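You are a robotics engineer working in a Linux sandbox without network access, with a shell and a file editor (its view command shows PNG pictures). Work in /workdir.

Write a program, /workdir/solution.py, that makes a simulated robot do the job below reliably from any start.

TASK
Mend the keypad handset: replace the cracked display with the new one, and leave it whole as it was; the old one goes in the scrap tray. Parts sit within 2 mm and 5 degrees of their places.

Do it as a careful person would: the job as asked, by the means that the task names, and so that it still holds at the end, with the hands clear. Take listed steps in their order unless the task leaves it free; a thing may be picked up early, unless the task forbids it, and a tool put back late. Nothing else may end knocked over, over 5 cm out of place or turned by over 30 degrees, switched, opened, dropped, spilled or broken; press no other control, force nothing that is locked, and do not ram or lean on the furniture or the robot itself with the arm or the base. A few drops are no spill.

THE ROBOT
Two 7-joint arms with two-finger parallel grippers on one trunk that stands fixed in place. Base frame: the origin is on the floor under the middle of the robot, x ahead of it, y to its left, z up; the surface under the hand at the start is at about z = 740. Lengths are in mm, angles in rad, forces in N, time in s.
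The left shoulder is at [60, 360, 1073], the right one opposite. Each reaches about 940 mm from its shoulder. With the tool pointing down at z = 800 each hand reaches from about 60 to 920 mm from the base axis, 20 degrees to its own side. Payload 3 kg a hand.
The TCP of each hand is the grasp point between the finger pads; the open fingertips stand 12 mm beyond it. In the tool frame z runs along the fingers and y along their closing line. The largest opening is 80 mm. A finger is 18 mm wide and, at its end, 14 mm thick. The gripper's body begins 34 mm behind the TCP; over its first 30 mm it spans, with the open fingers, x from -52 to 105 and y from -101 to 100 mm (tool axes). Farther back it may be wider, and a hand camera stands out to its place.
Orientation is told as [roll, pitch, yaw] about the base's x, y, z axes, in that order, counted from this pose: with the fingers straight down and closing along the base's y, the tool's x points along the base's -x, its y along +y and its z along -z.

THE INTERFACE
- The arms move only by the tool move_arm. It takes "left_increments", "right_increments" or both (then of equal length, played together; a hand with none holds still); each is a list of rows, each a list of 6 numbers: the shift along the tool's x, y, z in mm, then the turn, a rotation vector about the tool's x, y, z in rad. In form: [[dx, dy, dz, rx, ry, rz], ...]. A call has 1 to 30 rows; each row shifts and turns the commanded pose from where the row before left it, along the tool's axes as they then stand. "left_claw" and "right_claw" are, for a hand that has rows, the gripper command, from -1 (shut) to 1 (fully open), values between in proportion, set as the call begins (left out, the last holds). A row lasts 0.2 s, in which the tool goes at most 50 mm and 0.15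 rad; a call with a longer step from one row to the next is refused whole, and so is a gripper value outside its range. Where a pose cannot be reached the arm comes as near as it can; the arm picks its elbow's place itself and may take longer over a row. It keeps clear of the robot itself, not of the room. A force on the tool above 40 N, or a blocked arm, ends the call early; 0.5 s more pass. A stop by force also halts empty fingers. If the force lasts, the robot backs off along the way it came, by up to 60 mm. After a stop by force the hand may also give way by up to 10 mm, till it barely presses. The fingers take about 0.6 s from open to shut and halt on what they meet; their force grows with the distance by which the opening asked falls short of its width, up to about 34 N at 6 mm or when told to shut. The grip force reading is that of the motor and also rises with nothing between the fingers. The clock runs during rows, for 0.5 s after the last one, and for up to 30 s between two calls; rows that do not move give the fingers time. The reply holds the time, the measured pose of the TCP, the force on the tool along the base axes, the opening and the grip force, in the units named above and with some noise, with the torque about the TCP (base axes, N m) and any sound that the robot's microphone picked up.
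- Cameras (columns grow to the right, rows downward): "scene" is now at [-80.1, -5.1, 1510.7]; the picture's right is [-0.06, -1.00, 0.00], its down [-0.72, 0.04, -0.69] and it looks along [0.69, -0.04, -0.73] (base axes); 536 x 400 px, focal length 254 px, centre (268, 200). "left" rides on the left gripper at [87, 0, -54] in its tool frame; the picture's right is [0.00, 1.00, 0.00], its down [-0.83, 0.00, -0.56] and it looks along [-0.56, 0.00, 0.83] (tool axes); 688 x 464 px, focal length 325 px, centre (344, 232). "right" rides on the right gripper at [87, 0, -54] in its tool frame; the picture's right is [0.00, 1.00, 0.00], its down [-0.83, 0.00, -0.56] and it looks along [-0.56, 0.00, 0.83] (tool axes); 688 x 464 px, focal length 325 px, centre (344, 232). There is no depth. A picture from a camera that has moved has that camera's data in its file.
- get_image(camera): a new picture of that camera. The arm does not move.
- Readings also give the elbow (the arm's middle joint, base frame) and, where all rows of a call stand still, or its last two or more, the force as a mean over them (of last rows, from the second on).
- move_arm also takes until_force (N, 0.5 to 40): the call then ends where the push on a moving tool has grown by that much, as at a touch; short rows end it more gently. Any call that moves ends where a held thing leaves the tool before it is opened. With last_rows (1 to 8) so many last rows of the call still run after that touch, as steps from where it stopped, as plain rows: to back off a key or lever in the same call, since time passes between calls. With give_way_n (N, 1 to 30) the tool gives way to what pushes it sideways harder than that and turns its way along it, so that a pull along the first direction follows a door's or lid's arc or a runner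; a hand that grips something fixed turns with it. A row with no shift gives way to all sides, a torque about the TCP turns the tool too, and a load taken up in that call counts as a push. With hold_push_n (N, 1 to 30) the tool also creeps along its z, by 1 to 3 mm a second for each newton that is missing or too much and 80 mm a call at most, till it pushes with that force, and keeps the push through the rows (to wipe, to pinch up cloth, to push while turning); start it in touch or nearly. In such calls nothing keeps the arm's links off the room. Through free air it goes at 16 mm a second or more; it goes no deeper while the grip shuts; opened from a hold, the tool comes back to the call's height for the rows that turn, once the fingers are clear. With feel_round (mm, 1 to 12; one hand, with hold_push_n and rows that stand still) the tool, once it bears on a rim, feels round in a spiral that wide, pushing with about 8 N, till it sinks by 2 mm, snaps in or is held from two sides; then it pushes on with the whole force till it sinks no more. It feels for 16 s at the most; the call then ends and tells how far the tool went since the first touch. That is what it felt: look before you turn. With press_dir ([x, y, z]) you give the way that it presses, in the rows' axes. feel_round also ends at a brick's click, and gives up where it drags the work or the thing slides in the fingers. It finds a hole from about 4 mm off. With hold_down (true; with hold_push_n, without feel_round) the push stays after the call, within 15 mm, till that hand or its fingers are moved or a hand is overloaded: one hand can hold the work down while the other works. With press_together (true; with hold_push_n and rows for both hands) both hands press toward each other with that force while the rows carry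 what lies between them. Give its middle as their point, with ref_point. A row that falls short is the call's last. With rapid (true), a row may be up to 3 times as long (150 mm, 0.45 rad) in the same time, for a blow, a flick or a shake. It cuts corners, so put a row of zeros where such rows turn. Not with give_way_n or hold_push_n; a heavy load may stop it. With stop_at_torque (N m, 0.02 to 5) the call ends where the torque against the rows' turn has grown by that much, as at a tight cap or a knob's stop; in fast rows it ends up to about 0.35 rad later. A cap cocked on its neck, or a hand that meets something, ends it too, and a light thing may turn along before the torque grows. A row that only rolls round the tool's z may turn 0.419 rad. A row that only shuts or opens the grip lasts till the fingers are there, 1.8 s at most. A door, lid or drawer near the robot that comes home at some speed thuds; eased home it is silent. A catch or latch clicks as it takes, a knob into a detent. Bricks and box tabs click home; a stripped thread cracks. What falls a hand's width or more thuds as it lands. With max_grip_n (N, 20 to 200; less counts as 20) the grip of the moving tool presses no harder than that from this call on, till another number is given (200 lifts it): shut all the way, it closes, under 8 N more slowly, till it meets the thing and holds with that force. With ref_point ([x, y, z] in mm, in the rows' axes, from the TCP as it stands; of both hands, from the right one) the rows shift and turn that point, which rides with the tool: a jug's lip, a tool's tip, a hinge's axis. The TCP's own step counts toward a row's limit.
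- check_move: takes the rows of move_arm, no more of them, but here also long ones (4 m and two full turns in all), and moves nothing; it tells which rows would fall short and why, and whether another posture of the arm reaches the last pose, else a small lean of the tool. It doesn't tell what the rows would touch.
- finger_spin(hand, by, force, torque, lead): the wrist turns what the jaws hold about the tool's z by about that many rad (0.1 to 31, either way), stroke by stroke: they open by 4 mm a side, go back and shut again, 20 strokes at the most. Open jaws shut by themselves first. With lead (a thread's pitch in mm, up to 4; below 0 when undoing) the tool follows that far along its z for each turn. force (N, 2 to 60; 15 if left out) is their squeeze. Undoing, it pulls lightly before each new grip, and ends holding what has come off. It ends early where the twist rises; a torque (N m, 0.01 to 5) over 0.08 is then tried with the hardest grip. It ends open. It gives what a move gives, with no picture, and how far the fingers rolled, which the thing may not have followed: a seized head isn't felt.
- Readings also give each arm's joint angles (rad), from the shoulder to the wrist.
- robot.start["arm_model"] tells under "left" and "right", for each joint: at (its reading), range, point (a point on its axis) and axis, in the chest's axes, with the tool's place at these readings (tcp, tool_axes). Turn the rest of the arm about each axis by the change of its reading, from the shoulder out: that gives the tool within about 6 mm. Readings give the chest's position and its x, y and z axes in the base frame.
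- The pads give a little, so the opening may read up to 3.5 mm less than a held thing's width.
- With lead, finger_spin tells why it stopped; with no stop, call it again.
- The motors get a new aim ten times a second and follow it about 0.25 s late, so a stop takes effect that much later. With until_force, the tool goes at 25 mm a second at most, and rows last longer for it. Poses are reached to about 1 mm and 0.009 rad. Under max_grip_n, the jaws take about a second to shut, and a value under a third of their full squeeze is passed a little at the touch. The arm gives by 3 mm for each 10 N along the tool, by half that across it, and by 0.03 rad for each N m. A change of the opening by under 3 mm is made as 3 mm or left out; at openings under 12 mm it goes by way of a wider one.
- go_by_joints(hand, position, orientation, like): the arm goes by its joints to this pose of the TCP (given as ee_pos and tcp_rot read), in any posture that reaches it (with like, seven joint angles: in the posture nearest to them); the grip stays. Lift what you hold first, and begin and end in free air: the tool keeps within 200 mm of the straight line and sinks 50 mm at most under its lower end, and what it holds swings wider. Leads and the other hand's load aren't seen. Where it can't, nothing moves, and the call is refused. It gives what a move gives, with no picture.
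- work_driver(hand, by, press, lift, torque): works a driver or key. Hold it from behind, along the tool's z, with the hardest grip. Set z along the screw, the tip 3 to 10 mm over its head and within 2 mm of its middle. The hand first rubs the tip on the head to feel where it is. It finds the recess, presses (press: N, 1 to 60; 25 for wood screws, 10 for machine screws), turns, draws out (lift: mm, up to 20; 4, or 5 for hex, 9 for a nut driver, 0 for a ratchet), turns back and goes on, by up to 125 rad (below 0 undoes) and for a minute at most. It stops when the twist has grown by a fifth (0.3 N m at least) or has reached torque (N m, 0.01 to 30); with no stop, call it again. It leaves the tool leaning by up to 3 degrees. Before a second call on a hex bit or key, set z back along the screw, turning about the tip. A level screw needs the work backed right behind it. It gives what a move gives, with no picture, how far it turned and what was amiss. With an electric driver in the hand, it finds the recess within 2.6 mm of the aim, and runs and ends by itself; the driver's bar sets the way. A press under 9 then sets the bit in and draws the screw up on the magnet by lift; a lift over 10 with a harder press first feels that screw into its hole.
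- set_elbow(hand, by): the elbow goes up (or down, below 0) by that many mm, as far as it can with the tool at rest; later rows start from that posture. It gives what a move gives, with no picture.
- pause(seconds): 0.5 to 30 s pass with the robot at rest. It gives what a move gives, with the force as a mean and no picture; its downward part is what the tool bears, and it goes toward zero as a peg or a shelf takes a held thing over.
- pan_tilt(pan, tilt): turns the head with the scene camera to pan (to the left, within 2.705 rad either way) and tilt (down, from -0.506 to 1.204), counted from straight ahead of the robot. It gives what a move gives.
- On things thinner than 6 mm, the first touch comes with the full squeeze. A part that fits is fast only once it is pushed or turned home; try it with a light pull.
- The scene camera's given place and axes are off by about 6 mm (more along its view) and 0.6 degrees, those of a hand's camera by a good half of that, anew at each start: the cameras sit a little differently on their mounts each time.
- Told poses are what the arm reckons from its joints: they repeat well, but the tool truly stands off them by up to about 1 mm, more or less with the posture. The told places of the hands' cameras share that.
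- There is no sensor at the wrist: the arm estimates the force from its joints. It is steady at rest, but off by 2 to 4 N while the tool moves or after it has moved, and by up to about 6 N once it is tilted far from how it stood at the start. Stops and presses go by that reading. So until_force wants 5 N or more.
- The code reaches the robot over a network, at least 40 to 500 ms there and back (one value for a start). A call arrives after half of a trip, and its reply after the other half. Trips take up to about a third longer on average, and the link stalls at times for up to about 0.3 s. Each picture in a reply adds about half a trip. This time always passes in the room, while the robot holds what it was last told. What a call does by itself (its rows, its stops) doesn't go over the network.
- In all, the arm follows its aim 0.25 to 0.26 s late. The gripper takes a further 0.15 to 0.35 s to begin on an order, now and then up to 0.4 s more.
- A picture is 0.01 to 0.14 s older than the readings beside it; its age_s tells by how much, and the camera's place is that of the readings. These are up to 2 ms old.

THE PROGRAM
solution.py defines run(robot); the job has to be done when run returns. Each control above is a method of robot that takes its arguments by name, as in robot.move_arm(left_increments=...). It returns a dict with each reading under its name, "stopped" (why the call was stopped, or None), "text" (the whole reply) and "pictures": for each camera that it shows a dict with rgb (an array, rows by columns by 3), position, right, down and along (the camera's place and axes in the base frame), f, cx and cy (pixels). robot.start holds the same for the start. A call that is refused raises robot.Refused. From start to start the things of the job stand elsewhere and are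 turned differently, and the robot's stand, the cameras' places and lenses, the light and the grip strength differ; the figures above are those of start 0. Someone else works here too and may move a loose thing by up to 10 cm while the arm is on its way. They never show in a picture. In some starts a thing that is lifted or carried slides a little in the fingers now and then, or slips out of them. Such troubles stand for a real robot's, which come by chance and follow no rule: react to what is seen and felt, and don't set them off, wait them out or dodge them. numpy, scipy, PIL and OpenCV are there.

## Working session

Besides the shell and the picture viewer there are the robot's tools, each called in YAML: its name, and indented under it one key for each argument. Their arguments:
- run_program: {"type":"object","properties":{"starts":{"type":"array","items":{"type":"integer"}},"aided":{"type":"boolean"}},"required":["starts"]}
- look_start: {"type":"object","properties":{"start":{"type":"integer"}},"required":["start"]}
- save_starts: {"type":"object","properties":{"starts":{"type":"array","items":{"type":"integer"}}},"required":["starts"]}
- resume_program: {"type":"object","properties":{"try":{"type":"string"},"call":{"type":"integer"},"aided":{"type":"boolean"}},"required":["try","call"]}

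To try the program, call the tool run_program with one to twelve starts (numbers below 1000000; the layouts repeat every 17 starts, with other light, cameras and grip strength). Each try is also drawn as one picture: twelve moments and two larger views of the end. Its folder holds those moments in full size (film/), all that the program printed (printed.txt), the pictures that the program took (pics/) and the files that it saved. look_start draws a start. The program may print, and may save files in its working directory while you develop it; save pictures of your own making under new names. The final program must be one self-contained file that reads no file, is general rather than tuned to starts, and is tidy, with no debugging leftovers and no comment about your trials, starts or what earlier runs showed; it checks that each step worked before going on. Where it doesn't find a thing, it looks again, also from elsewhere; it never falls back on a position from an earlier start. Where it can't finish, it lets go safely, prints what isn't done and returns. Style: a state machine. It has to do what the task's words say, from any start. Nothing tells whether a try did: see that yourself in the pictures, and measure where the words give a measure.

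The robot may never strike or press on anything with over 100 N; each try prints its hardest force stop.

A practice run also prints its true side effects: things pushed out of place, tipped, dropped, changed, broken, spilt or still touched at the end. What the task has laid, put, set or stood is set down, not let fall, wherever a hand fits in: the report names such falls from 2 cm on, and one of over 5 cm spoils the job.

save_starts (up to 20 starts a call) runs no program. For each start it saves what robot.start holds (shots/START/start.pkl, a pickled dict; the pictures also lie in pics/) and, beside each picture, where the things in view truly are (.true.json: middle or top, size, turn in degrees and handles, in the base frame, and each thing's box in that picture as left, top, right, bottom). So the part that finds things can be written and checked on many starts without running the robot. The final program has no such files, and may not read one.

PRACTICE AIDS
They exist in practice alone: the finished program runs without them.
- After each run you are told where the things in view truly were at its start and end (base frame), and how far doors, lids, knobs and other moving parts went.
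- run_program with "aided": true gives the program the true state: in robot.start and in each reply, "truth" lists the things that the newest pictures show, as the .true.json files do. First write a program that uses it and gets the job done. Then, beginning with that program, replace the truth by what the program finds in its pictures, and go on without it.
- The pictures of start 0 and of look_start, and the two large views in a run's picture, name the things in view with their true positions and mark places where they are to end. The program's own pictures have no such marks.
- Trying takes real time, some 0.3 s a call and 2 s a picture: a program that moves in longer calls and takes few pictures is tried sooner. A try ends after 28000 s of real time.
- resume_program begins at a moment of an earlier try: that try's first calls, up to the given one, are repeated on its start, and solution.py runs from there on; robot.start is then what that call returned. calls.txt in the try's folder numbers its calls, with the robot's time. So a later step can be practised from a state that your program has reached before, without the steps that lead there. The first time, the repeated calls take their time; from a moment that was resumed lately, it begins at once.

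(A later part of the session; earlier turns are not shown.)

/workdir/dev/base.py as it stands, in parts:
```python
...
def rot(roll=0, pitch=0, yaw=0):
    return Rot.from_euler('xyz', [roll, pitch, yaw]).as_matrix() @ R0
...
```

```bash
cd /workdir; d=$(ls -d runs/* | tail -1); awk '/=====/{printf "\n%s %s:",$2,$3; k=0; next} {k++} /push/{printf " | f%s z%s F%s %s",$2,$7,$14,($NF=="[]"?"":$NF); next} k==2{printf " touch %s%s%s",$3,$4,$5} /heard/{printf " <%s %s>",$5,$NF}' $d/log.txt; head -24 $d/log.txt | cut -c1-150
```

```text
 touch [713.6,-34.3,789.8] <790.8] pop']>
0 0: touch [714.3,-34.5,784.3] | f10 z784.1] F9.4]  | f15 z783.9] F16.8]  | f20 z782.8] F20.2] snap']
1 0: touch [714.3,-35.2,782.8] | f10 z782.8] F10.1]  | f15 z782.8] F15.6]  | f20 z782.8] F21.0]  | f25 z782.7] F24.5]  | f30 z782.7] F30.0] 
-1 0: touch [714.4,-35.2,782.7] | f10 z782.7] F9.4]  | f15 z782.7] F14.8]  | f20 z782.7] F20.3]  | f25 z782.6] F26.0]  | f30 z782.6] F29.8] 
0 1: touch [714.3,-35.2,782.7] | f10 z782.7] F10.4]  | f15 z782.7] F15.8]  | f20 z782.7] F19.6]  | f25 z782.6] F25.0]  | f30 z782.6] F30.5] 
0 -1: touch [714.4,-35.2,782.7] | f10 z782.6] F11.8]  | f15 z782.6] F14.6]  | f20 z782.6] F20.3]  | f25 z782.6] F25.5]  | f30 z782.6] F31.2] 
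2 0: touch [714.4,-35.2,782.6] | f10 z782.6] F10.2]  | f15 z782.6] F15.5]  | f20 z782.6] F21.0]  | f25 z782.5] F24.8]  | f30 z782.5] F30.0] 
-2 0: touch [714.4,-35.2,782.6] | f10 z782.6] F9.1]  | f15 z782.6] F14.4]  | f20 z782.5] F19.8]  | f25 z782.5] F25.3]  | f30 z782.5] F30.7] 
0 2: touch [714.4,-35.2,782.6] | f10 z782.6] F8.9]  | f15 z782.6] F16.2]  | f20 z782.5] F19.8]  | f25 z782.5] F25.2]  | f30 z782.5] F30.5] 
0 -2: touch [714.4,-35.2,782.6] | f10 z782.6] F10.1]  | f15 z782.6] F15.3]  | f20 z782.5] F20.7]  | f25 z782.5] F26.1]  | f30 z782.5] F31.8]  <804.0] pop']>
0 0: touch [714.0,-34.8,782.5] | f10 z782.1] F9.3]  | f15 z781.5] F14.1]  | f20 z780.7] F19.5]  | f25 z778.6] F22.2] snap']
1 0: touch [714.8,-34.4,778.8] | f10 z778.8] F10.3]  | f15 z778.7] F13.9]  | f20 z778.7] F19.5]  | f25 z778.6] F24.7]  | f30 z778.6] F30.2] 
-1 0: touch [715.1,-34.3,778.6] | f10 z778.6] F10.7]  | f15 z778.6] F14.7]  | f20 z778.6] F20.1]  | f25 z778.6] F24.2]  | f30 z778.3] F29.6] 
0 1: touch [715.5,-34.4,778.3] | f10 z778.3] F11.8]  | f15 z778.3] F15.0]  | f20 z778.3] F20.5]  | f25 z778.3] F24.5]  | f30 z778.3] F29.9] 
0 -1: touch [715.6,-34.4,778.3] | f10 z778.3] F10.1]  | f15 z778.3] F15.7]  | f20 z778.3] F21.2]  | f25 z778.3] F24.9]  | f30 z778.3] F30.4] 
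2 0: touch [715.6,-34.3,778.4] | f10 z778.4] F6.7]  | f15 z778.4] F13.7]  | f20 z778.4] F20.3]  | f25 z778.4] F25.6]  | f30 z778.4] F32.0] 
-2 0: touch [715.7,-34.3,778.4] | f10 z778.4] F9.6]  | f15 z778.4] F14.8]  | f20 z778.4] F20.3]  | f25 z778.4] F23.6]  | f30 z778.4] F29.5] 
0 2: touch [715.8,-34.4,778.4] | f10 z778.4] F10.8]  | f15 z778.4] F14.6]  | f20 z778.4] F20.1]  | f25 z778.4] F25.7]  | f30 z778.3] F31.2] 
0 -2: touch [715.8,-34.4,778.4] | f10 z778.4] F11.4]  | f15 z778.3] F15.0]  | f20 z778.3] F20.5]  | f25 z778.3] F24.5]  | f30 z778.3] F29.6] t 5.1 [713.7, -34.2, 814.8] [0.0, 0.002, 0.0] F [-0.6, 0.8, 0.5] gap 61.9  []
t 5.9 [713.6, -34.3, 789.8] [0.0, 0.0, 0.0] F [0.2, -0.8, -2.2] gap 61.9  []
t 7.3 [714.1, -34.5, 782.8] [0.0, 0.0, 0.0] F [0.9, -0.7, -2.4] gap 61.9  []
t 9.6 [714.1, -35.0, 782.9] [-0.002, 0.002, 0.0] F [-1.5, -3.6, -1.8] gap 47.2  []
t 11.0 [713.4, -34.5, 790.8] [-0.002, 0.002, 0.0] F [0.5, -0.6, -1.9] gap 47.2  ['heard: pop']
===== 0 0
t 12.3 [713.9, -34.9, 789.2] [-0.002, 0.002, 0.0] F [-0.7, -0.8, -2.0] gap 47.2  []
t 15.1 [714.3, -34.5, 784.3] [-0.002, 0.002, 0.0] F [-0.3, -0.7, -2.5] gap 47.2 stopped in row 9 (right hand): the force on the tool changed []
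  push 10 t 17.3 [714.5, -34.4, 784.1] [0.0, -0.002, -0.001] F [-3.5, -3.2, 9.4] gap 47.2  []
  push 15 t 19.6 [714.7, -34.4, 783.9] [0.0, -0.002, -0.001] F [-7.7, -5.2, 16.8] gap 47.2  []
  push 20 t 21.8 [714.3, -35.1, 782.8] [-0.002, 0.0, 0.0] F [-10.2, -6.5, 20.2] gap 47.2  ['heard: snap']
t 23.7 [714.3, -35.2, 782.8] [-0.002, 0.0, -0.001] F [-1.4, -3.5, 6.1] gap 47.2  []
===== 1 0
t 24.9 [714.3, -35.1, 782.8] [-0.002, 0.0, -0.001] F [-6.4, -5.4, 10.6] gap 47.2  []
t 26.5 [714.3, -35.2, 782.8] [-0.002, 0.0, 0.0] F [0.2, -0.8, -1.0] gap 47.2 stopped in row 4 (right hand): the force on the tool changed []
  push 10 t 28.7 [714.3, -35.1, 782.8] [-0.002, 0.0, 0.0] F [-6.5, -5.6, 10.1] gap 47.2  []
  push 15 t 31.0 [714.3, -35.1, 782.8] [-0.002, 0.0, -0.001] F [-9.3, -6.8, 15.6] gap 47.2  []
  push 20 t 33.2 [714.3, -35.1, 782.8] [-0.002, 0.0, -0.001] F [-12.0, -8.3, 21.0] gap 47.2  []
  push 25 t 35.5 [714.4, -35.1, 782.7] [-0.003, 0.0, 0.0] F [-13.8, -9.0, 24.5] gap 47.2  []
  push 30 t 37.7 [714.4, -35.1, 782.7] [-0.002, -0.001, -0.002] F [-16.8, -10.8, 30.0] gap 47.2  []
t 39.5 [714.4, -35.1, 782.7] [-0.002, 0.0, -0.002] F [-9.0, -6.5, 15.9] gap 47.2  []
===== -1 0
t 40.8 [714.4, -35.1, 782.7] [-0.002, -0.001, -0.002] F [-7.0, -6.2, 17.0] gap 47.2  []
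t 42.4 [714.4, -35.2, 782.7] [-0.002, 0.0, -0.002] F [-0.5, -0.4, 2.0] gap 47.2 stopped in row 5 (right hand): the force on the tool changed []
```

```bash
cd /workdir; cat > c4.py <<'E'
import pickle,numpy as np,cv2,sys,glob
sys.path.insert(0,'dev')
from base import *
for s in (1,3,9):
    o=[]
    for f in sorted(glob.glob(f'runs/007_start{s}/v*.pkl'))[::3]:
        r=pickle.load(open(f,'rb')); h=r['side']
        p=r['pictures'][h]; R=rot(*r[h+'_tcp_rot'])
        c=R.T@(np.array(p['position'])-r[h+'_ee_pos']); A=R.T@np.array([p['right'],p['down'],p['along']]).T
        print(s,r[h+'_ee_pos'],r[h+'_tcp_rot'],np.round(c,1),np.round(A[:,2],4),np.round(A[:,0],4),r[h+'_joint angles'][:3])
E
python3 c4.py
```

```text
Traceback (most recent call last):
  File "/workdir/c4.py", line 8, in <module>
    p=r['pictures'][h]; R=rot(*r[h+'_tcp_rot'])
                               ~^^^^^^^^^^^^^^
KeyError: 'right_tcp_rot'
```

```bash
cd /workdir; python3 -c "
import pickle
r=pickle.load(open('runs/007_start1/v01.pkl','rb')); print(r.keys(), r['text'])"
cat > c4.py <<'E'
import pickle,numpy as np,cv2,sys,glob,re
sys.path.insert(0,'dev')
from base import *
for s in (1,3,9):
    L=[(float(m[1]),eval(m[2])) for m in re.finditer(r'^t ([\d.]+) (\[.*?\])',open(f'runs/007_start{s}/printed.txt').read(),re.M)]
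    calls=[l.split() for l in open(f'runs/007_start{s}/calls.txt') if 'get_image' in l]
    for k,f in list(enumerate(sorted(glob.glob(f'runs/007_start{s}/v*.pkl'))))[::3]:
        r=pickle.load(open(f,'rb')); h=r['side']; t=float(calls[k][1])
        pos=[p for tt,p in L if tt<=t+.01][-1]
        p=r['pictures'][h]; A=np.array([p['right'],p['down'],p['along']]).T
        A0=np.array([[0,1,0],[-.8271,0,-.562],[-.562,0,.8271]]).T
        R=A@A0.T
        print(s,pos,np.round(R.T@(np.array(p['position'])-pos),2))
E
python3 c4.py
```

```text
dict_keys(['stopped', 'text', 'taken', 'truth', 'pictures', 'side']) taken
1 [614.1, -34.8, 814.8] [ 87.4   -0.36 -53.76]
1 [583.7, 64.5, 800.0] [ 87.04  -0.2  -53.89]
1 [613.9, -35.7, 814.2] [ 87.34   0.1  -54.26]
1 [453.4, -5.5, 799.7] [ 86.99  -0.29 -53.38]
1 [638.2, -34.9, 814.5] [ 87.04   0.24 -53.9 ]
1 [464.1, 75.1, 800.4] [ 8.726e+01 -8.000e-02 -5.351e+01]
1 [463.4, 74.6, 815.1] [ 87.16  -0.37 -53.42]
1 [637.4, -35.9, 799.5] [ 86.78   0.09 -53.93]
1 [453.0, -5.5, 814.8] [ 8.671e+01  8.000e-02 -5.377e+01]
1 [613.7, -36.0, 799.6] [ 87.19   0.24 -53.93]
1 [582.8, 64.7, 814.4] [ 86.78  -0.27 -53.71]
1 [612.9, -35.9, 800.1] [ 87.    -0.21 -53.59]
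3 [662.9, 15.1, 813.9] [ 86.62  -0.51 -54.36]
3 [633.5, 115.9, 799.6] [ 86.95  -0.9  -53.77]
3 [663.5, 14.8, 814.7] [ 87.1   -0.25 -53.91]
3 [503.5, 44.9, 800.3] [ 86.85  -0.39 -53.59]
3 [687.3, 15.4, 814.8] [ 86.75  -1.12 -54.23]
3 [536.0, 110.7, 800.4] [ 86.85  -0.78 -53.78]
3 [514.2, 125.1, 814.5] [ 87.21  -0.74 -53.9 ]
3 [687.9, 15.4, 800.1] [ 87.02  -0.44 -53.89]
3 [504.1, 45.1, 814.7] [ 86.64  -0.61 -53.72]
3 [664.7, 15.2, 799.0] [ 87.17  -1.06 -54.25]
3 [634.3, 114.6, 815.0] [ 87.1   -0.96 -53.71]
3 [664.0, 14.3, 799.8] [ 86.84  -0.38 -54.03]
9 [712.9, -34.1, 815.2] [ 85.9   -0.28 -53.63]
9 [683.5, 65.5, 800.0] [ 86.03  -0.09 -53.78]
9 [713.8, -35.7, 814.6] [ 87.02  -0.43 -53.11]
9 [553.8, -6.0, 799.9] [ 86.12  -0.25 -53.36]
9 [737.7, -34.9, 815.1] [ 8.624e+01 -5.000e-02 -5.382e+01]
9 [563.7, 75.3, 800.1] [ 85.99  -0.48 -53.6 ]
9 [563.1, 74.8, 815.1] [ 85.93  -0.16 -53.44]
9 [737.5, -35.6, 799.9] [ 86.34   0.22 -53.64]
9 [553.2, -5.1, 814.4] [ 85.75  -0.26 -53.43]
9 [714.1, -34.8, 799.6] [ 86.69  -0.47 -52.86]
9 [684.2, 65.0, 814.6] [ 8.584e+01 -4.000e-02 -5.351e+01]
9 [713.9, -35.3, 799.7] [ 85.92   0.21 -53.77]
```

```bash
cd /workdir; ls; ls dev runs; cat dev/base.py; cat dev/e7.py; cat c2.py; cat mont.py
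```

```text
c1.py
c2.py
c3.py
c4.py
dev
m0.npy
mont.py
pics
runs
shots
solution.py
start0
tr.py
dev:
base.py
e1.py
e2.py
e3.py
e4.py
e5.py
e6.py
e7.py

runs:
002_start0
003_start0
004_start0
005_start0
006_start0
007_start1
007_start2
007_start3
007_start4
007_start5
007_start7
007_start8
007_start9
008_start9
import math, pickle
import numpy as np
import cv2
from scipy.spatial.transform import Rotation as Rot
R0 = np.diag([-1.0, 1.0, -1.0])
CAM = np.array([87.0, 0, -54.0])
def rot(roll=0, pitch=0, yaw=0):
    return Rot.from_euler('xyz', [roll, pitch, yaw]).as_matrix() @ R0
class Arm:
    def __init__(s, robot, side, sh):
        s.robot, s.side, s.sh = robot, side, sh
        s.sync()
    def sync(s):
        s.p, s.R = s.meas()
    def meas(s):
        r = s.sh['last']
        return np.array(r[s.side + '_ee_pos'], float), rot(*r[s.side + '_tcp_rot'])
    def rows(s, p, R, step=40, turn=0.13, p0=None, Ra=None):
        p0 = s.p if p0 is None else p0
        Ra = s.R if Ra is None else Ra
        d = np.array(p, float) - p0
        w = Rot.from_matrix(Ra.T @ R).as_rotvec()
        n = max(1, math.ceil(np.linalg.norm(d) / step), math.ceil(np.linalg.norm(w) / turn))
        out = []
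        for i in range(n):
            Ri = Ra @ Rot.from_rotvec(w * i / n).as_matrix()
            out.append([*(Ri.T @ d / n), *(w / n)])
        return [[float(v) for v in r] for r in out]
    def call(s, rows, claw=None, **kw):
        a = {s.side + '_increments': rows}
        if claw is not None: a[s.side + '_claw'] = claw
        r = s.robot.move_arm(**a, **kw)
        s.sh['last'] = r
        return r
    def go(s, p, R=None, step=40, claw=None, hold=0, **kw):
        R = s.R if R is None else R
        rows = s.rows(p, R, step) + [[0.0]*6]*hold
        for i in range(0, len(rows), 30):
            r = s.call(rows[i:i+30], claw, **kw)
            if r['stopped']: break
        s.p, s.R = np.array(p, float), R
        if r['stopped']: s.sync()
        s.show(r)
        return r
    def show(s, r, tag=''):
        k = s.side
        print(tag, 't', r['time'], 'cmd', np.round(s.p, 1), 'pos', r[k+'_ee_pos'], r[k+'_tcp_rot'], 'F', r[k+'_contact_force'], 'T', r[k+'_wrist_torque'], 'gap', r[k+'_finger_gap'], r[k+'_gripper_force'], 'stop', r['stopped'], [l for l in r['text'].split('\n') if 'sound' in l or 'hear' in l])
    def cam_to(s, c, R):
        return s.go(np.array(c) - R @ CAM, R, hold=2)
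def save(pic, name):
    cv2.imwrite(name + '.png', np.asarray(pic['rgb'])[..., ::-1])
    pickle.dump(pic, open(name + '.pkl', 'wb'))
def truth(sh, name):
    for t in sh['last'].get('truth', []):
        if t['name'] == name and 'centre' in t: return t
def pt(r):
    for t in r.get('truth', []):
        if 'centre' in t and t['name'] not in ('leaflet',): print('     ', t['name'], t['centre'], t['yaw'], t['tilt'], t['foot_top_z'])
def fine(A, p, R, tol=0.15, n=6, v=True):
    p=np.array(p,float)
    for i in range(n):
        m,Rm=A.meas()
        e=p-m; w=Rot.from_matrix(R@Rm.T).as_rotvec()
        if v: print('   fine',i,np.round(e,2),np.round(w,4))
        if np.abs(e).max()<=tol and np.abs(w).max()<0.004: break
        Rn=Rot.from_rotvec(w).as_matrix()@A.R
        rows=A.rows(A.p+e,Rn)+[[0.0]*6]
        A.call(rows); A.p=A.p+e; A.R=Rn
def claw(w): return w/40-1
def run(robot):
    sh={'last':robot.start}
    L,A=Arm(robot,'left',sh),Arm(robot,'right',sh)
    log=open('log.txt','w')
    def show(r,tag=''):
        print('t',r['time'],r['right_ee_pos'],r['right_tcp_rot'],'F',r['right_contact_force'],'gap',r['right_finger_gap'],(r['stopped'] or '')[:60],[l for l in r['text'].split('\n') if 'heard' in l],file=log,flush=True)
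    A.show=show; L.show=lambda r:0
    L.go([400,420,1050])
    ph=np.array([714,-35.])
    def put(xy,z,w):
        A.go([*xy,800],rot(),hold=1); A.go([*xy,z+4],hold=1); A.go([*xy,z-6],step=1,until_force=6)
        A.go(A.p,claw=claw(w+10),hold=5); A.go([*xy,815],hold=1)
    def pick(xy,z,w):
        A.go([*xy,815],rot(),claw=claw(w+14),hold=1); A.go([*xy,z+6]); A.go([*xy,z],step=3,hold=2)
        A.go(A.p,claw=-1,hold=5); A.go([*xy,z+8],step=2)
    def trial(z,offs):
        for dx,dy in offs:
            print('=====',dx,dy,file=log)
            A.go([*(ph+[dx,dy]),z+6],rot(),hold=2)
            A.go([*(ph+[dx,dy]),z-3],step=1,until_force=6)
            for f in (10,15,20,25,30):
                r=A.call([[0.]*6]*8,hold_push_n=f); print('  push',f,end=' ',file=log); show(r)
                if 'heard' in r['text']: break
            A.sync()
            A.go([*(ph+[dx,dy]),z+8],step=2,hold=1)
    offs=[(0,0),(1,0),(-1,0),(0,1),(0,-1),(2,0),(-2,0),(0,2),(0,-2)]
    pick(ph,783,48); trial(783,offs); A.go([*ph,800]); put(ph+[-30,100],754,48)
    pick(ph+[-26,0],787.7,38); A.go([*(ph+[-26,0]),805]); put(ph+[-160,30],754,38)
    pick(ph,782.5,44); trial(782.5,offs)
import pickle,numpy as np,cv2,sys,glob
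from scipy.optimize import least_squares
from scipy.spatial.transform import Rotation as Rot
fs=sorted(glob.glob('runs/002_start0/ph*.pkl')+glob.glob('runs/005_start0/?side_r.pkl')+glob.glob('runs/005_start0/?top_r.pkl')+['runs/004_start0/c0_r.pkl','runs/004_start0/c2_r.pkl'])
pics=[pickle.load(open(f,'rb')) for f in fs]
def pose(p,m):
    R=np.array([p['right'],p['down'],p['along']]).T
    R=Rot.from_matrix(R).as_matrix()
    return np.array(p['position'])+R@m[:3], R@Rot.from_rotvec(m[3:6]).as_matrix()
def proj(p,m,X):
    c,R=pose(p,m); q=(X-c)@R
    return q[...,:2]/q[...,2:]*p['f']+[p['cx']-.5,p['cy']-.5]
def back(p,m,uv,z):
    c,R=pose(p,m); d=R@np.array([(uv[0]+.5-p['cx'])/p['f'],(uv[1]+.5-p['cy'])/p['f'],1]); return c+d*(z-c[2])/d[2]
def rect(p,m,z,x0,x1,y0,y1,s):
    xs=x1-(np.arange(int((x1-x0)*s))+.5)/s; ys=y1-(np.arange(int((y1-y0)*s))+.5)/s
    X=np.stack(np.broadcast_arrays(xs[:,None],ys[None,:],z),-1).astype(float)
    uv=proj(p,m,X).astype(np.float32)
    return cv2.remap(np.asarray(p['rgb'])[...,::-1].copy(),uv[...,0],uv[...,1],cv2.INTER_CUBIC)
if __name__=='__main__':
    m=np.zeros(6)
    p=pics[0]
    S=np.array([back(p,m,(687-u/1.3,463-v/1.3),746) for u,v in [(308,493),(603,493),(362,175),(541,175)]]); print(S)
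    S=np.array([[664+a*73,-85+b*42,746] for a in(-1,1) for b in (1,-1)],float)
    for it in range(3):
        obs=[]
        for k,p in enumerate(pics):
            g=cv2.GaussianBlur(np.asarray(p['rgb']).astype(np.float32).mean(2),(0,0),1.0)
            for j in range(4):
                u=proj(p,m,S[j]); r=[14,5,4][it]
                if not(20<u[0]<668 and 20<u[1]<444): continue
                dog=cv2.GaussianBlur(g,(0,0),1.8)-cv2.GaussianBlur(g,(0,0),4.5)
                a,b=int(u[0]),int(u[1]); w=dog[b-r:b+r+1,a-r:a+r+1]; i=np.unravel_index(w.argmin(),w.shape)
                if w.min()>-9 or min(i)==0 or max(i)==2*r: continue
                y,x=b-r+i[0],a-r+i[1]
                x2=x+(dog[y,x-1]-dog[y,x+1])/(2*(dog[y,x-1]+dog[y,x+1]-2*dog[y,x])); y2=y+(dog[y-1,x]-dog[y+1,x])/(2*(dog[y-1,x]+dog[y+1,x]-2*dog[y,x]))
                obs.append((k,j,x2,y2))
        f=lambda v:np.concatenate([proj(pics[k],v[:6],v[6:].reshape(4,3)[j])-[x,y] for k,j,x,y in obs]+[v[:3]/10,v[3:6]/.02])
        r=least_squares(f,np.r_[m,S.ravel()],loss='cauchy'); m=r.x[:6]; S=r.x[6:].reshape(4,3)
        print(len(obs),np.round(m,4),np.round(S,2),np.median(np.abs(r.fun)))
    for o,e in zip(obs,r.fun[:-6].reshape(-1,2)): print(fs[o[0]][-14:],o[1],np.round(e,2),end=';')
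    np.save('m0.npy',m)
import sys,cv2,numpy as np
# mont.py out scale cols rot(0/1) files[:x0,y0,x1,y1]...
out,sc,cols,rot=sys.argv[1],float(sys.argv[2]),int(sys.argv[3]),int(sys.argv[4])
ims=[]
for f in sys.argv[5:]:
    b=None
    if ':' in f: f,b=f.split(':'); b=[int(v) for v in b.split(',')]
    im=cv2.imread(f)
    if b: im=im[b[1]:b[3],b[0]:b[2]]
    if rot: im=im[::-1,::-1]
    ims.append(cv2.resize(im,None,fx=sc,fy=sc,interpolation=cv2.INTER_CUBIC if sc>=1 else cv2.INTER_AREA))
h=max(i.shape[0] for i in ims); w=max(i.shape[1] for i in ims)
rows=(len(ims)+cols-1)//cols
W=np.zeros((h*rows,w*cols,3),np.uint8)
for k,i in enumerate(ims): W[k//cols*h:k//cols*h+i.shape[0],k%cols*w:k%cols*w+i.shape[1]]=i
cv2.imwrite(out,W)
```

View /workdir/start0/pics/000_scene.png

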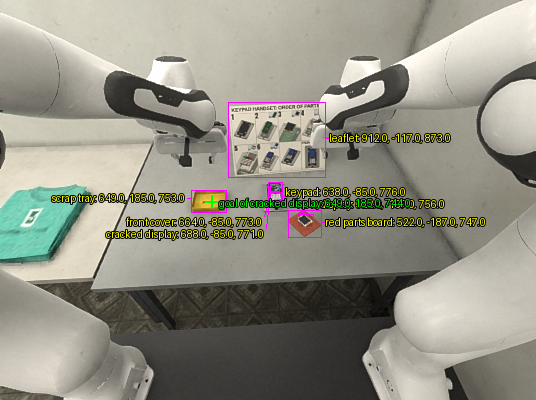

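```bash
cd /workdir; ls runs/005_start0 runs/007_start1 runs/002_start0; cat dev/e6.py; cat shots/0/pics/*scene*.true.json | head -120
```

```text
runs/002_start0:
calls.txt
film
film.png
leaf.pkl
leaf.png
leafa.pkl
leafa.png
leafb.pkl
leafb.png
leafc.pkl
leafc.png
leafd.pkl
leafd.png
ph0.pkl
ph0.png
ph1.pkl
ph1.png
ph2.pkl
ph2.png
ph3.pkl
ph3.png
ph4.pkl
ph4.png
pics
printed.txt
solution.py

runs/005_start0:
aside_r.pkl
aside_r.png
atop_r.pkl
atop_r.png
bside_r.pkl
bside_r.png
btop_r.pkl
btop_r.png
calls.txt
cside_r.pkl
cside_r.png
ctop_r.pkl
ctop_r.png
d0_r.pkl
d0_r.png
d1_r.pkl
d1_r.png
d2_r.pkl
d2_r.png
dside_r.pkl
dside_r.png
dtop_r.pkl
dtop_r.png
f0_r.pkl
f0_r.png
f1_r.pkl
f1_r.png
f2_r.pkl
f2_r.png
film
film.png
k0_r.pkl
k0_r.png
k1_r.pkl
k1_r.png
k2_r.pkl
k2_r.png
p1_r.pkl
p1_r.png
p2_r.pkl
p2_r.png
p3_r.pkl
p3_r.png
p4_r.pkl
p4_r.png
pics
printed.txt
solution.py

runs/007_start1:
calls.txt
film
film.png
pics
printed.txt
solution.py
v01.pkl
v02.pkl
v03.pkl
v04.pkl
v05.pkl
v06.pkl
v07.pkl
v08.pkl
v09.pkl
v10.pkl
v11.pkl
v12.pkl
v13.pkl
v14.pkl
v15.pkl
v16.pkl
v17.pkl
v18.pkl
v19.pkl
v20.pkl
v21.pkl
v22.pkl
v23.pkl
v24.pkl
v25.pkl
v26.pkl
v27.pkl
v28.pkl
v29.pkl
v30.pkl
v31.pkl
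v32.pkl
v33.pkl
v34.pkl
v35.pkl
v36.pkl
def run(robot):
    sh={'last':robot.start}
    L,Rr=Arm(robot,'left',sh),Arm(robot,'right',sh)
    known={}
    def upd(r):
        for t in r.get('truth',[]):
            if 'centre' in t:
                s=(t['centre'],t['yaw'],t['tilt'])
                if known.get(t['name'])!=s: print('   *',t['name'],s)
                known[t['name']]=s
    upd(robot.start)
    ph=np.array(known['phone body'][0][:2])
    A,B,sg=(Rr,L,-1) if np.hypot(*(ph-[60,-360]))<np.hypot(*(ph-[60,360])) else (L,Rr,1)
    B.go([400,-sg*420,1050])
    A.show=lambda r,tag='': print('t',r['time'],r[A.side+'_ee_pos'],'Fz',r[A.side+'_contact_force'][2],'gap',r[A.side+'_finger_gap'],r[A.side+'_gripper_force'],(r['stopped'] or '')[:90],[l for l in r['text'].split('\n') if 'heard' in l])
    n=[0]
    def shot():
        r=robot.get_image(camera=A.side); upd(r)
        n[0]+=1; r['side']=A.side; pickle.dump(r,open('v%02d.pkl'%n[0],'wb'))
    def pick(name,xy,z,w,yaw=0):
        print('== pick',name)
        A.go([*xy,815],rot(0,0,yaw),claw=claw(w+14),hold=1); shot()
        A.go([*xy,z+6]); A.go([*xy,z],step=3,hold=2)
        A.go(A.p,claw=-1,hold=5); shot()
        A.go([*xy,z+8],step=2); A.go([*xy,800],hold=1); shot()
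    def put(xy,z,w,press=0):
        print('== put')
        A.go([*xy,800],rot(),hold=1); shot()
        A.go([*xy,z+4],hold=1)
        A.go([*xy,z-6],step=1,until_force=6)
        if press:
            for i in range(press): A.go(A.p-[0,0,2],step=1,hold=2)
            A.go(A.p+[0,0,2*press],hold=1)
        A.go(A.p,claw=claw(w+10),hold=5); shot()
        A.go([*xy,815],hold=1); shot()
    P=[ph+[-130,0],ph+[-130,sg*75],ph+[-130,sg*150]]
    nd=np.array(known['new display'][0][:2])
    P=[ph+[-30,100],ph+[-160,30],ph+[-150,110]]
    pick('cover',ph,783,48); put(P[0],754,48)
    pick('frame',ph,782.5,44); put(P[1],753,44)
    pick('old',ph+[24,0],782,38); put(P[2],753,38)
    pick('old',P[2],753,38); put(ph+[24,0],782,38)
    pick('frame',P[1],753.5,44); put(ph,782.5,44,3)
    pick('cover',P[0],754,48); put(ph,783,48,4)
    upd(robot.get_image(camera='scene'))
{"time_s": 0.0, "things": [{"name": "new display", "centre": [522.0, -187.0, 756.0], "size": [38.0, 46.0, 4.0], "yaw": -56.0, "tilt": 0, "foot_top_z": [754.0, 758.0], "box": [297, 214, 313, 227]}, {"name": "keypad", "centre": [638.0, -85.0, 776.0], "size": [42.0, 46.0, 4.0], "yaw": -90.0, "tilt": 0, "foot_top_z": [774.0, 778.0], "box": [270, 192, 281, 200]}, {"name": "phone body", "centre": [664.0, -85.0, 767.0], "size": [48.0, 112.0, 9.0], "yaw": -90.0, "tilt": 0, "foot_top_z": [762.0, 771.0]}, {"name": "display frame", "centre": [664.0, -85.0, 772.0], "size": [44.0, 104.0, 6.0], "yaw": -90.0, "tilt": 0, "foot_top_z": [769.0, 775.0]}, {"name": "front cover", "centre": [664.0, -85.0, 773.0], "size": [48.0, 112.0, 8.0], "yaw": -90.0, "tilt": 0, "foot_top_z": [769.0, 777.0], "box": [268, 182, 282, 203]}, {"name": "cracked display", "centre": [688.0, -85.0, 771.0], "size": [38.0, 46.0, 4.0], "yaw": -90.0, "tilt": 0, "foot_top_z":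 [769.0, 773.0], "box": [270, 185, 279, 191]}, {"name": "scrap tray", "top": [649.0, 185.0, 744.0], "size": [122.0, 92.0], "yaw": -90.0}, {"name": "red parts board", "centre": [522.0, -187.0, 747.0], "size": [90.0, 100.0, 14.0], "yaw": -56.0, "tilt": 0, "foot_top_z": [740.0, 754.0], "box": [288, 210, 321, 237]}, {"name": "scrap tray", "centre": [649.0, 185.0, 753.0], "size": [130.0, 100.0, 26.0], "yaw": -90.0, "tilt": 0, "foot_top_z": [740.0, 766.0], "box": [191, 190, 226, 212]}, {"name": "leaflet", "centre": [912.0, -117.0, 873.0], "size": [420.0, 193.0, 265.0], "yaw": -86.0, "tilt": 0, "foot_top_z": [740.0, 1005.0], "box": [228, 102, 325, 177]}]}
```

```bash
cd /workdir; python mont.py pics/m.png 1.0 2 1 runs/005_start0/atop_r.png runs/005_start0/btop_r.png runs/005_start0/ctop_r.png runs/005_start0/dtop_r.png runs/005_start0/aside_r.png runs/005_start0/cside_r.png; ls pics | head -50
```

```text
a.png
b.png
c.png
l.png
m.png
m0.png
m1.png
```

View /workdir/pics/m.png

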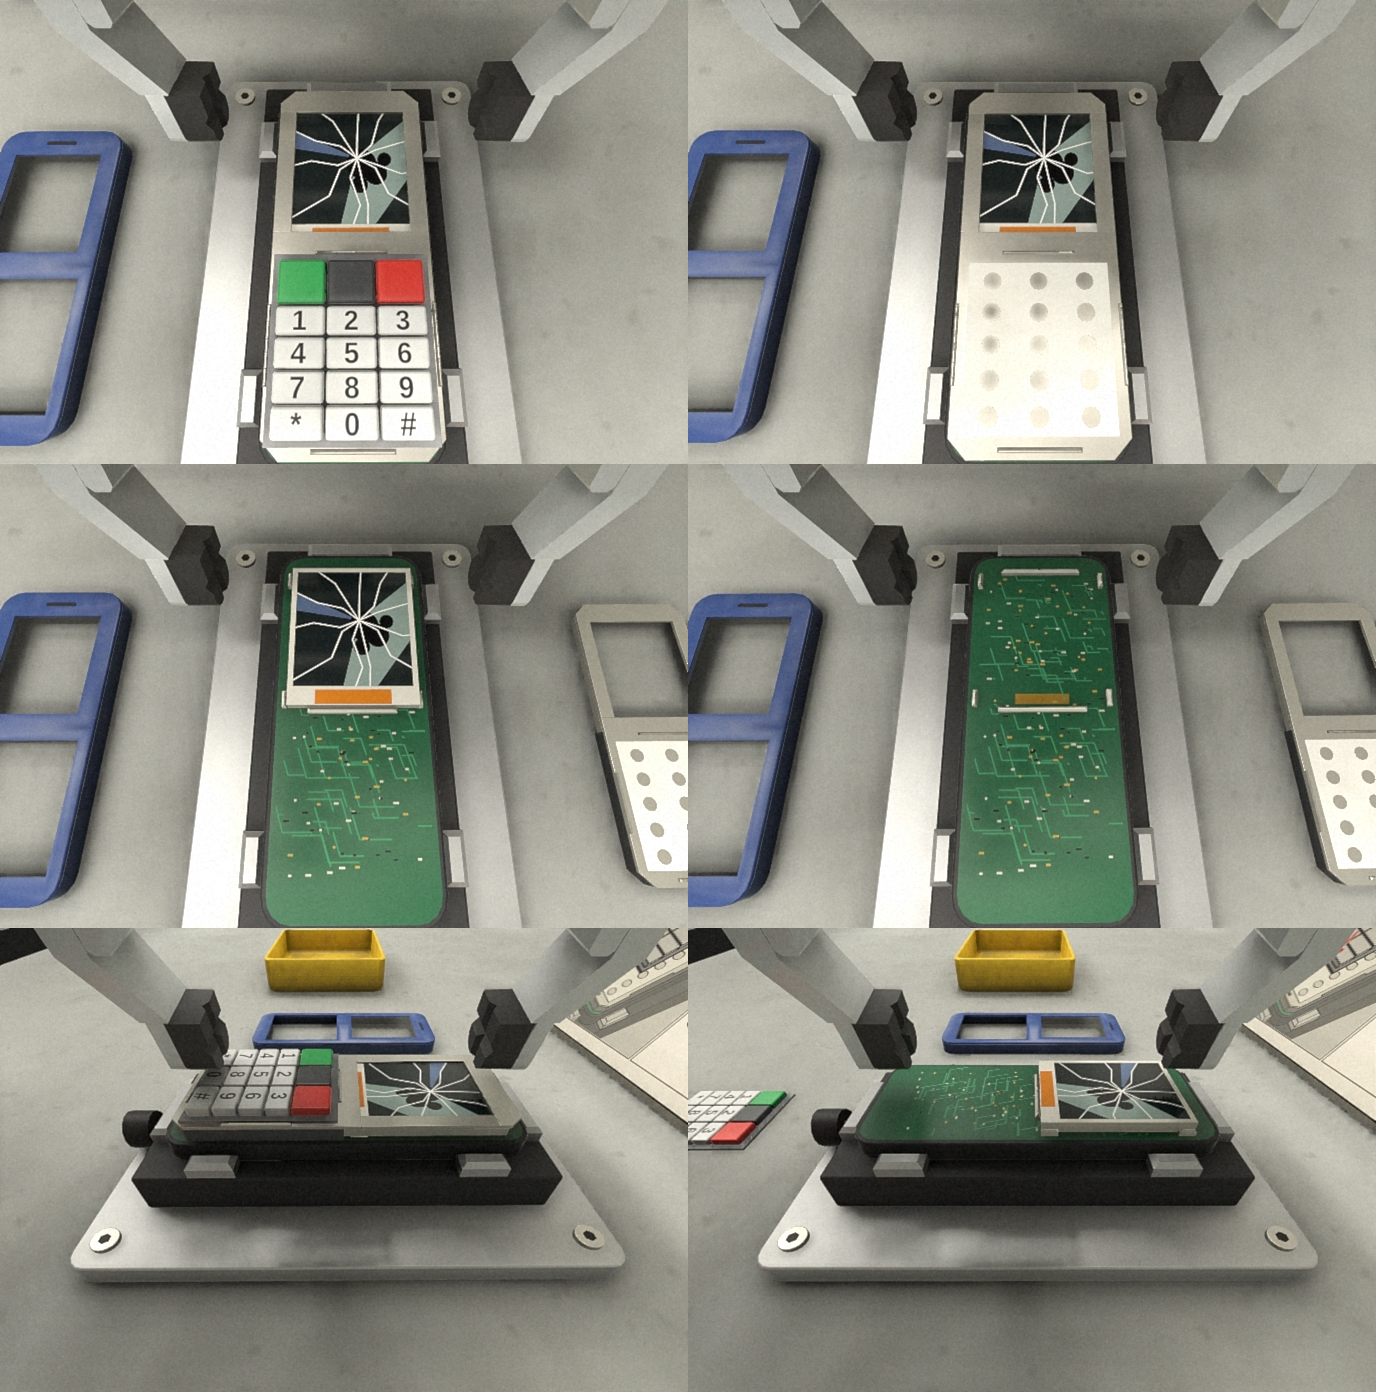

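```bash
cd /workdir; python - <<'E'
import pickle,cv2,numpy as np
ims=[]
for i in [1,2,3,4,7,8,9,13,14,15,22,23]:
    r=pickle.load(open('runs/007_start1/v%02d.pkl'%i,'rb')); p=r['pictures'][r['side']]
    im=np.asarray(p['rgb'])[::-1,::-1,::-1].copy(); cv2.putText(im,str(i),(5,20),0,0.7,(0,0,255),2); ims.append(im)
W=np.vstack([np.hstack(ims[k:k+3]) for k in range(0,12,3)])
cv2.imwrite('pics/m.png',cv2.resize(W,None,fx=0.85,fy=0.85,interpolation=cv2.INTER_AREA))
E
```

```text
(no output)
```

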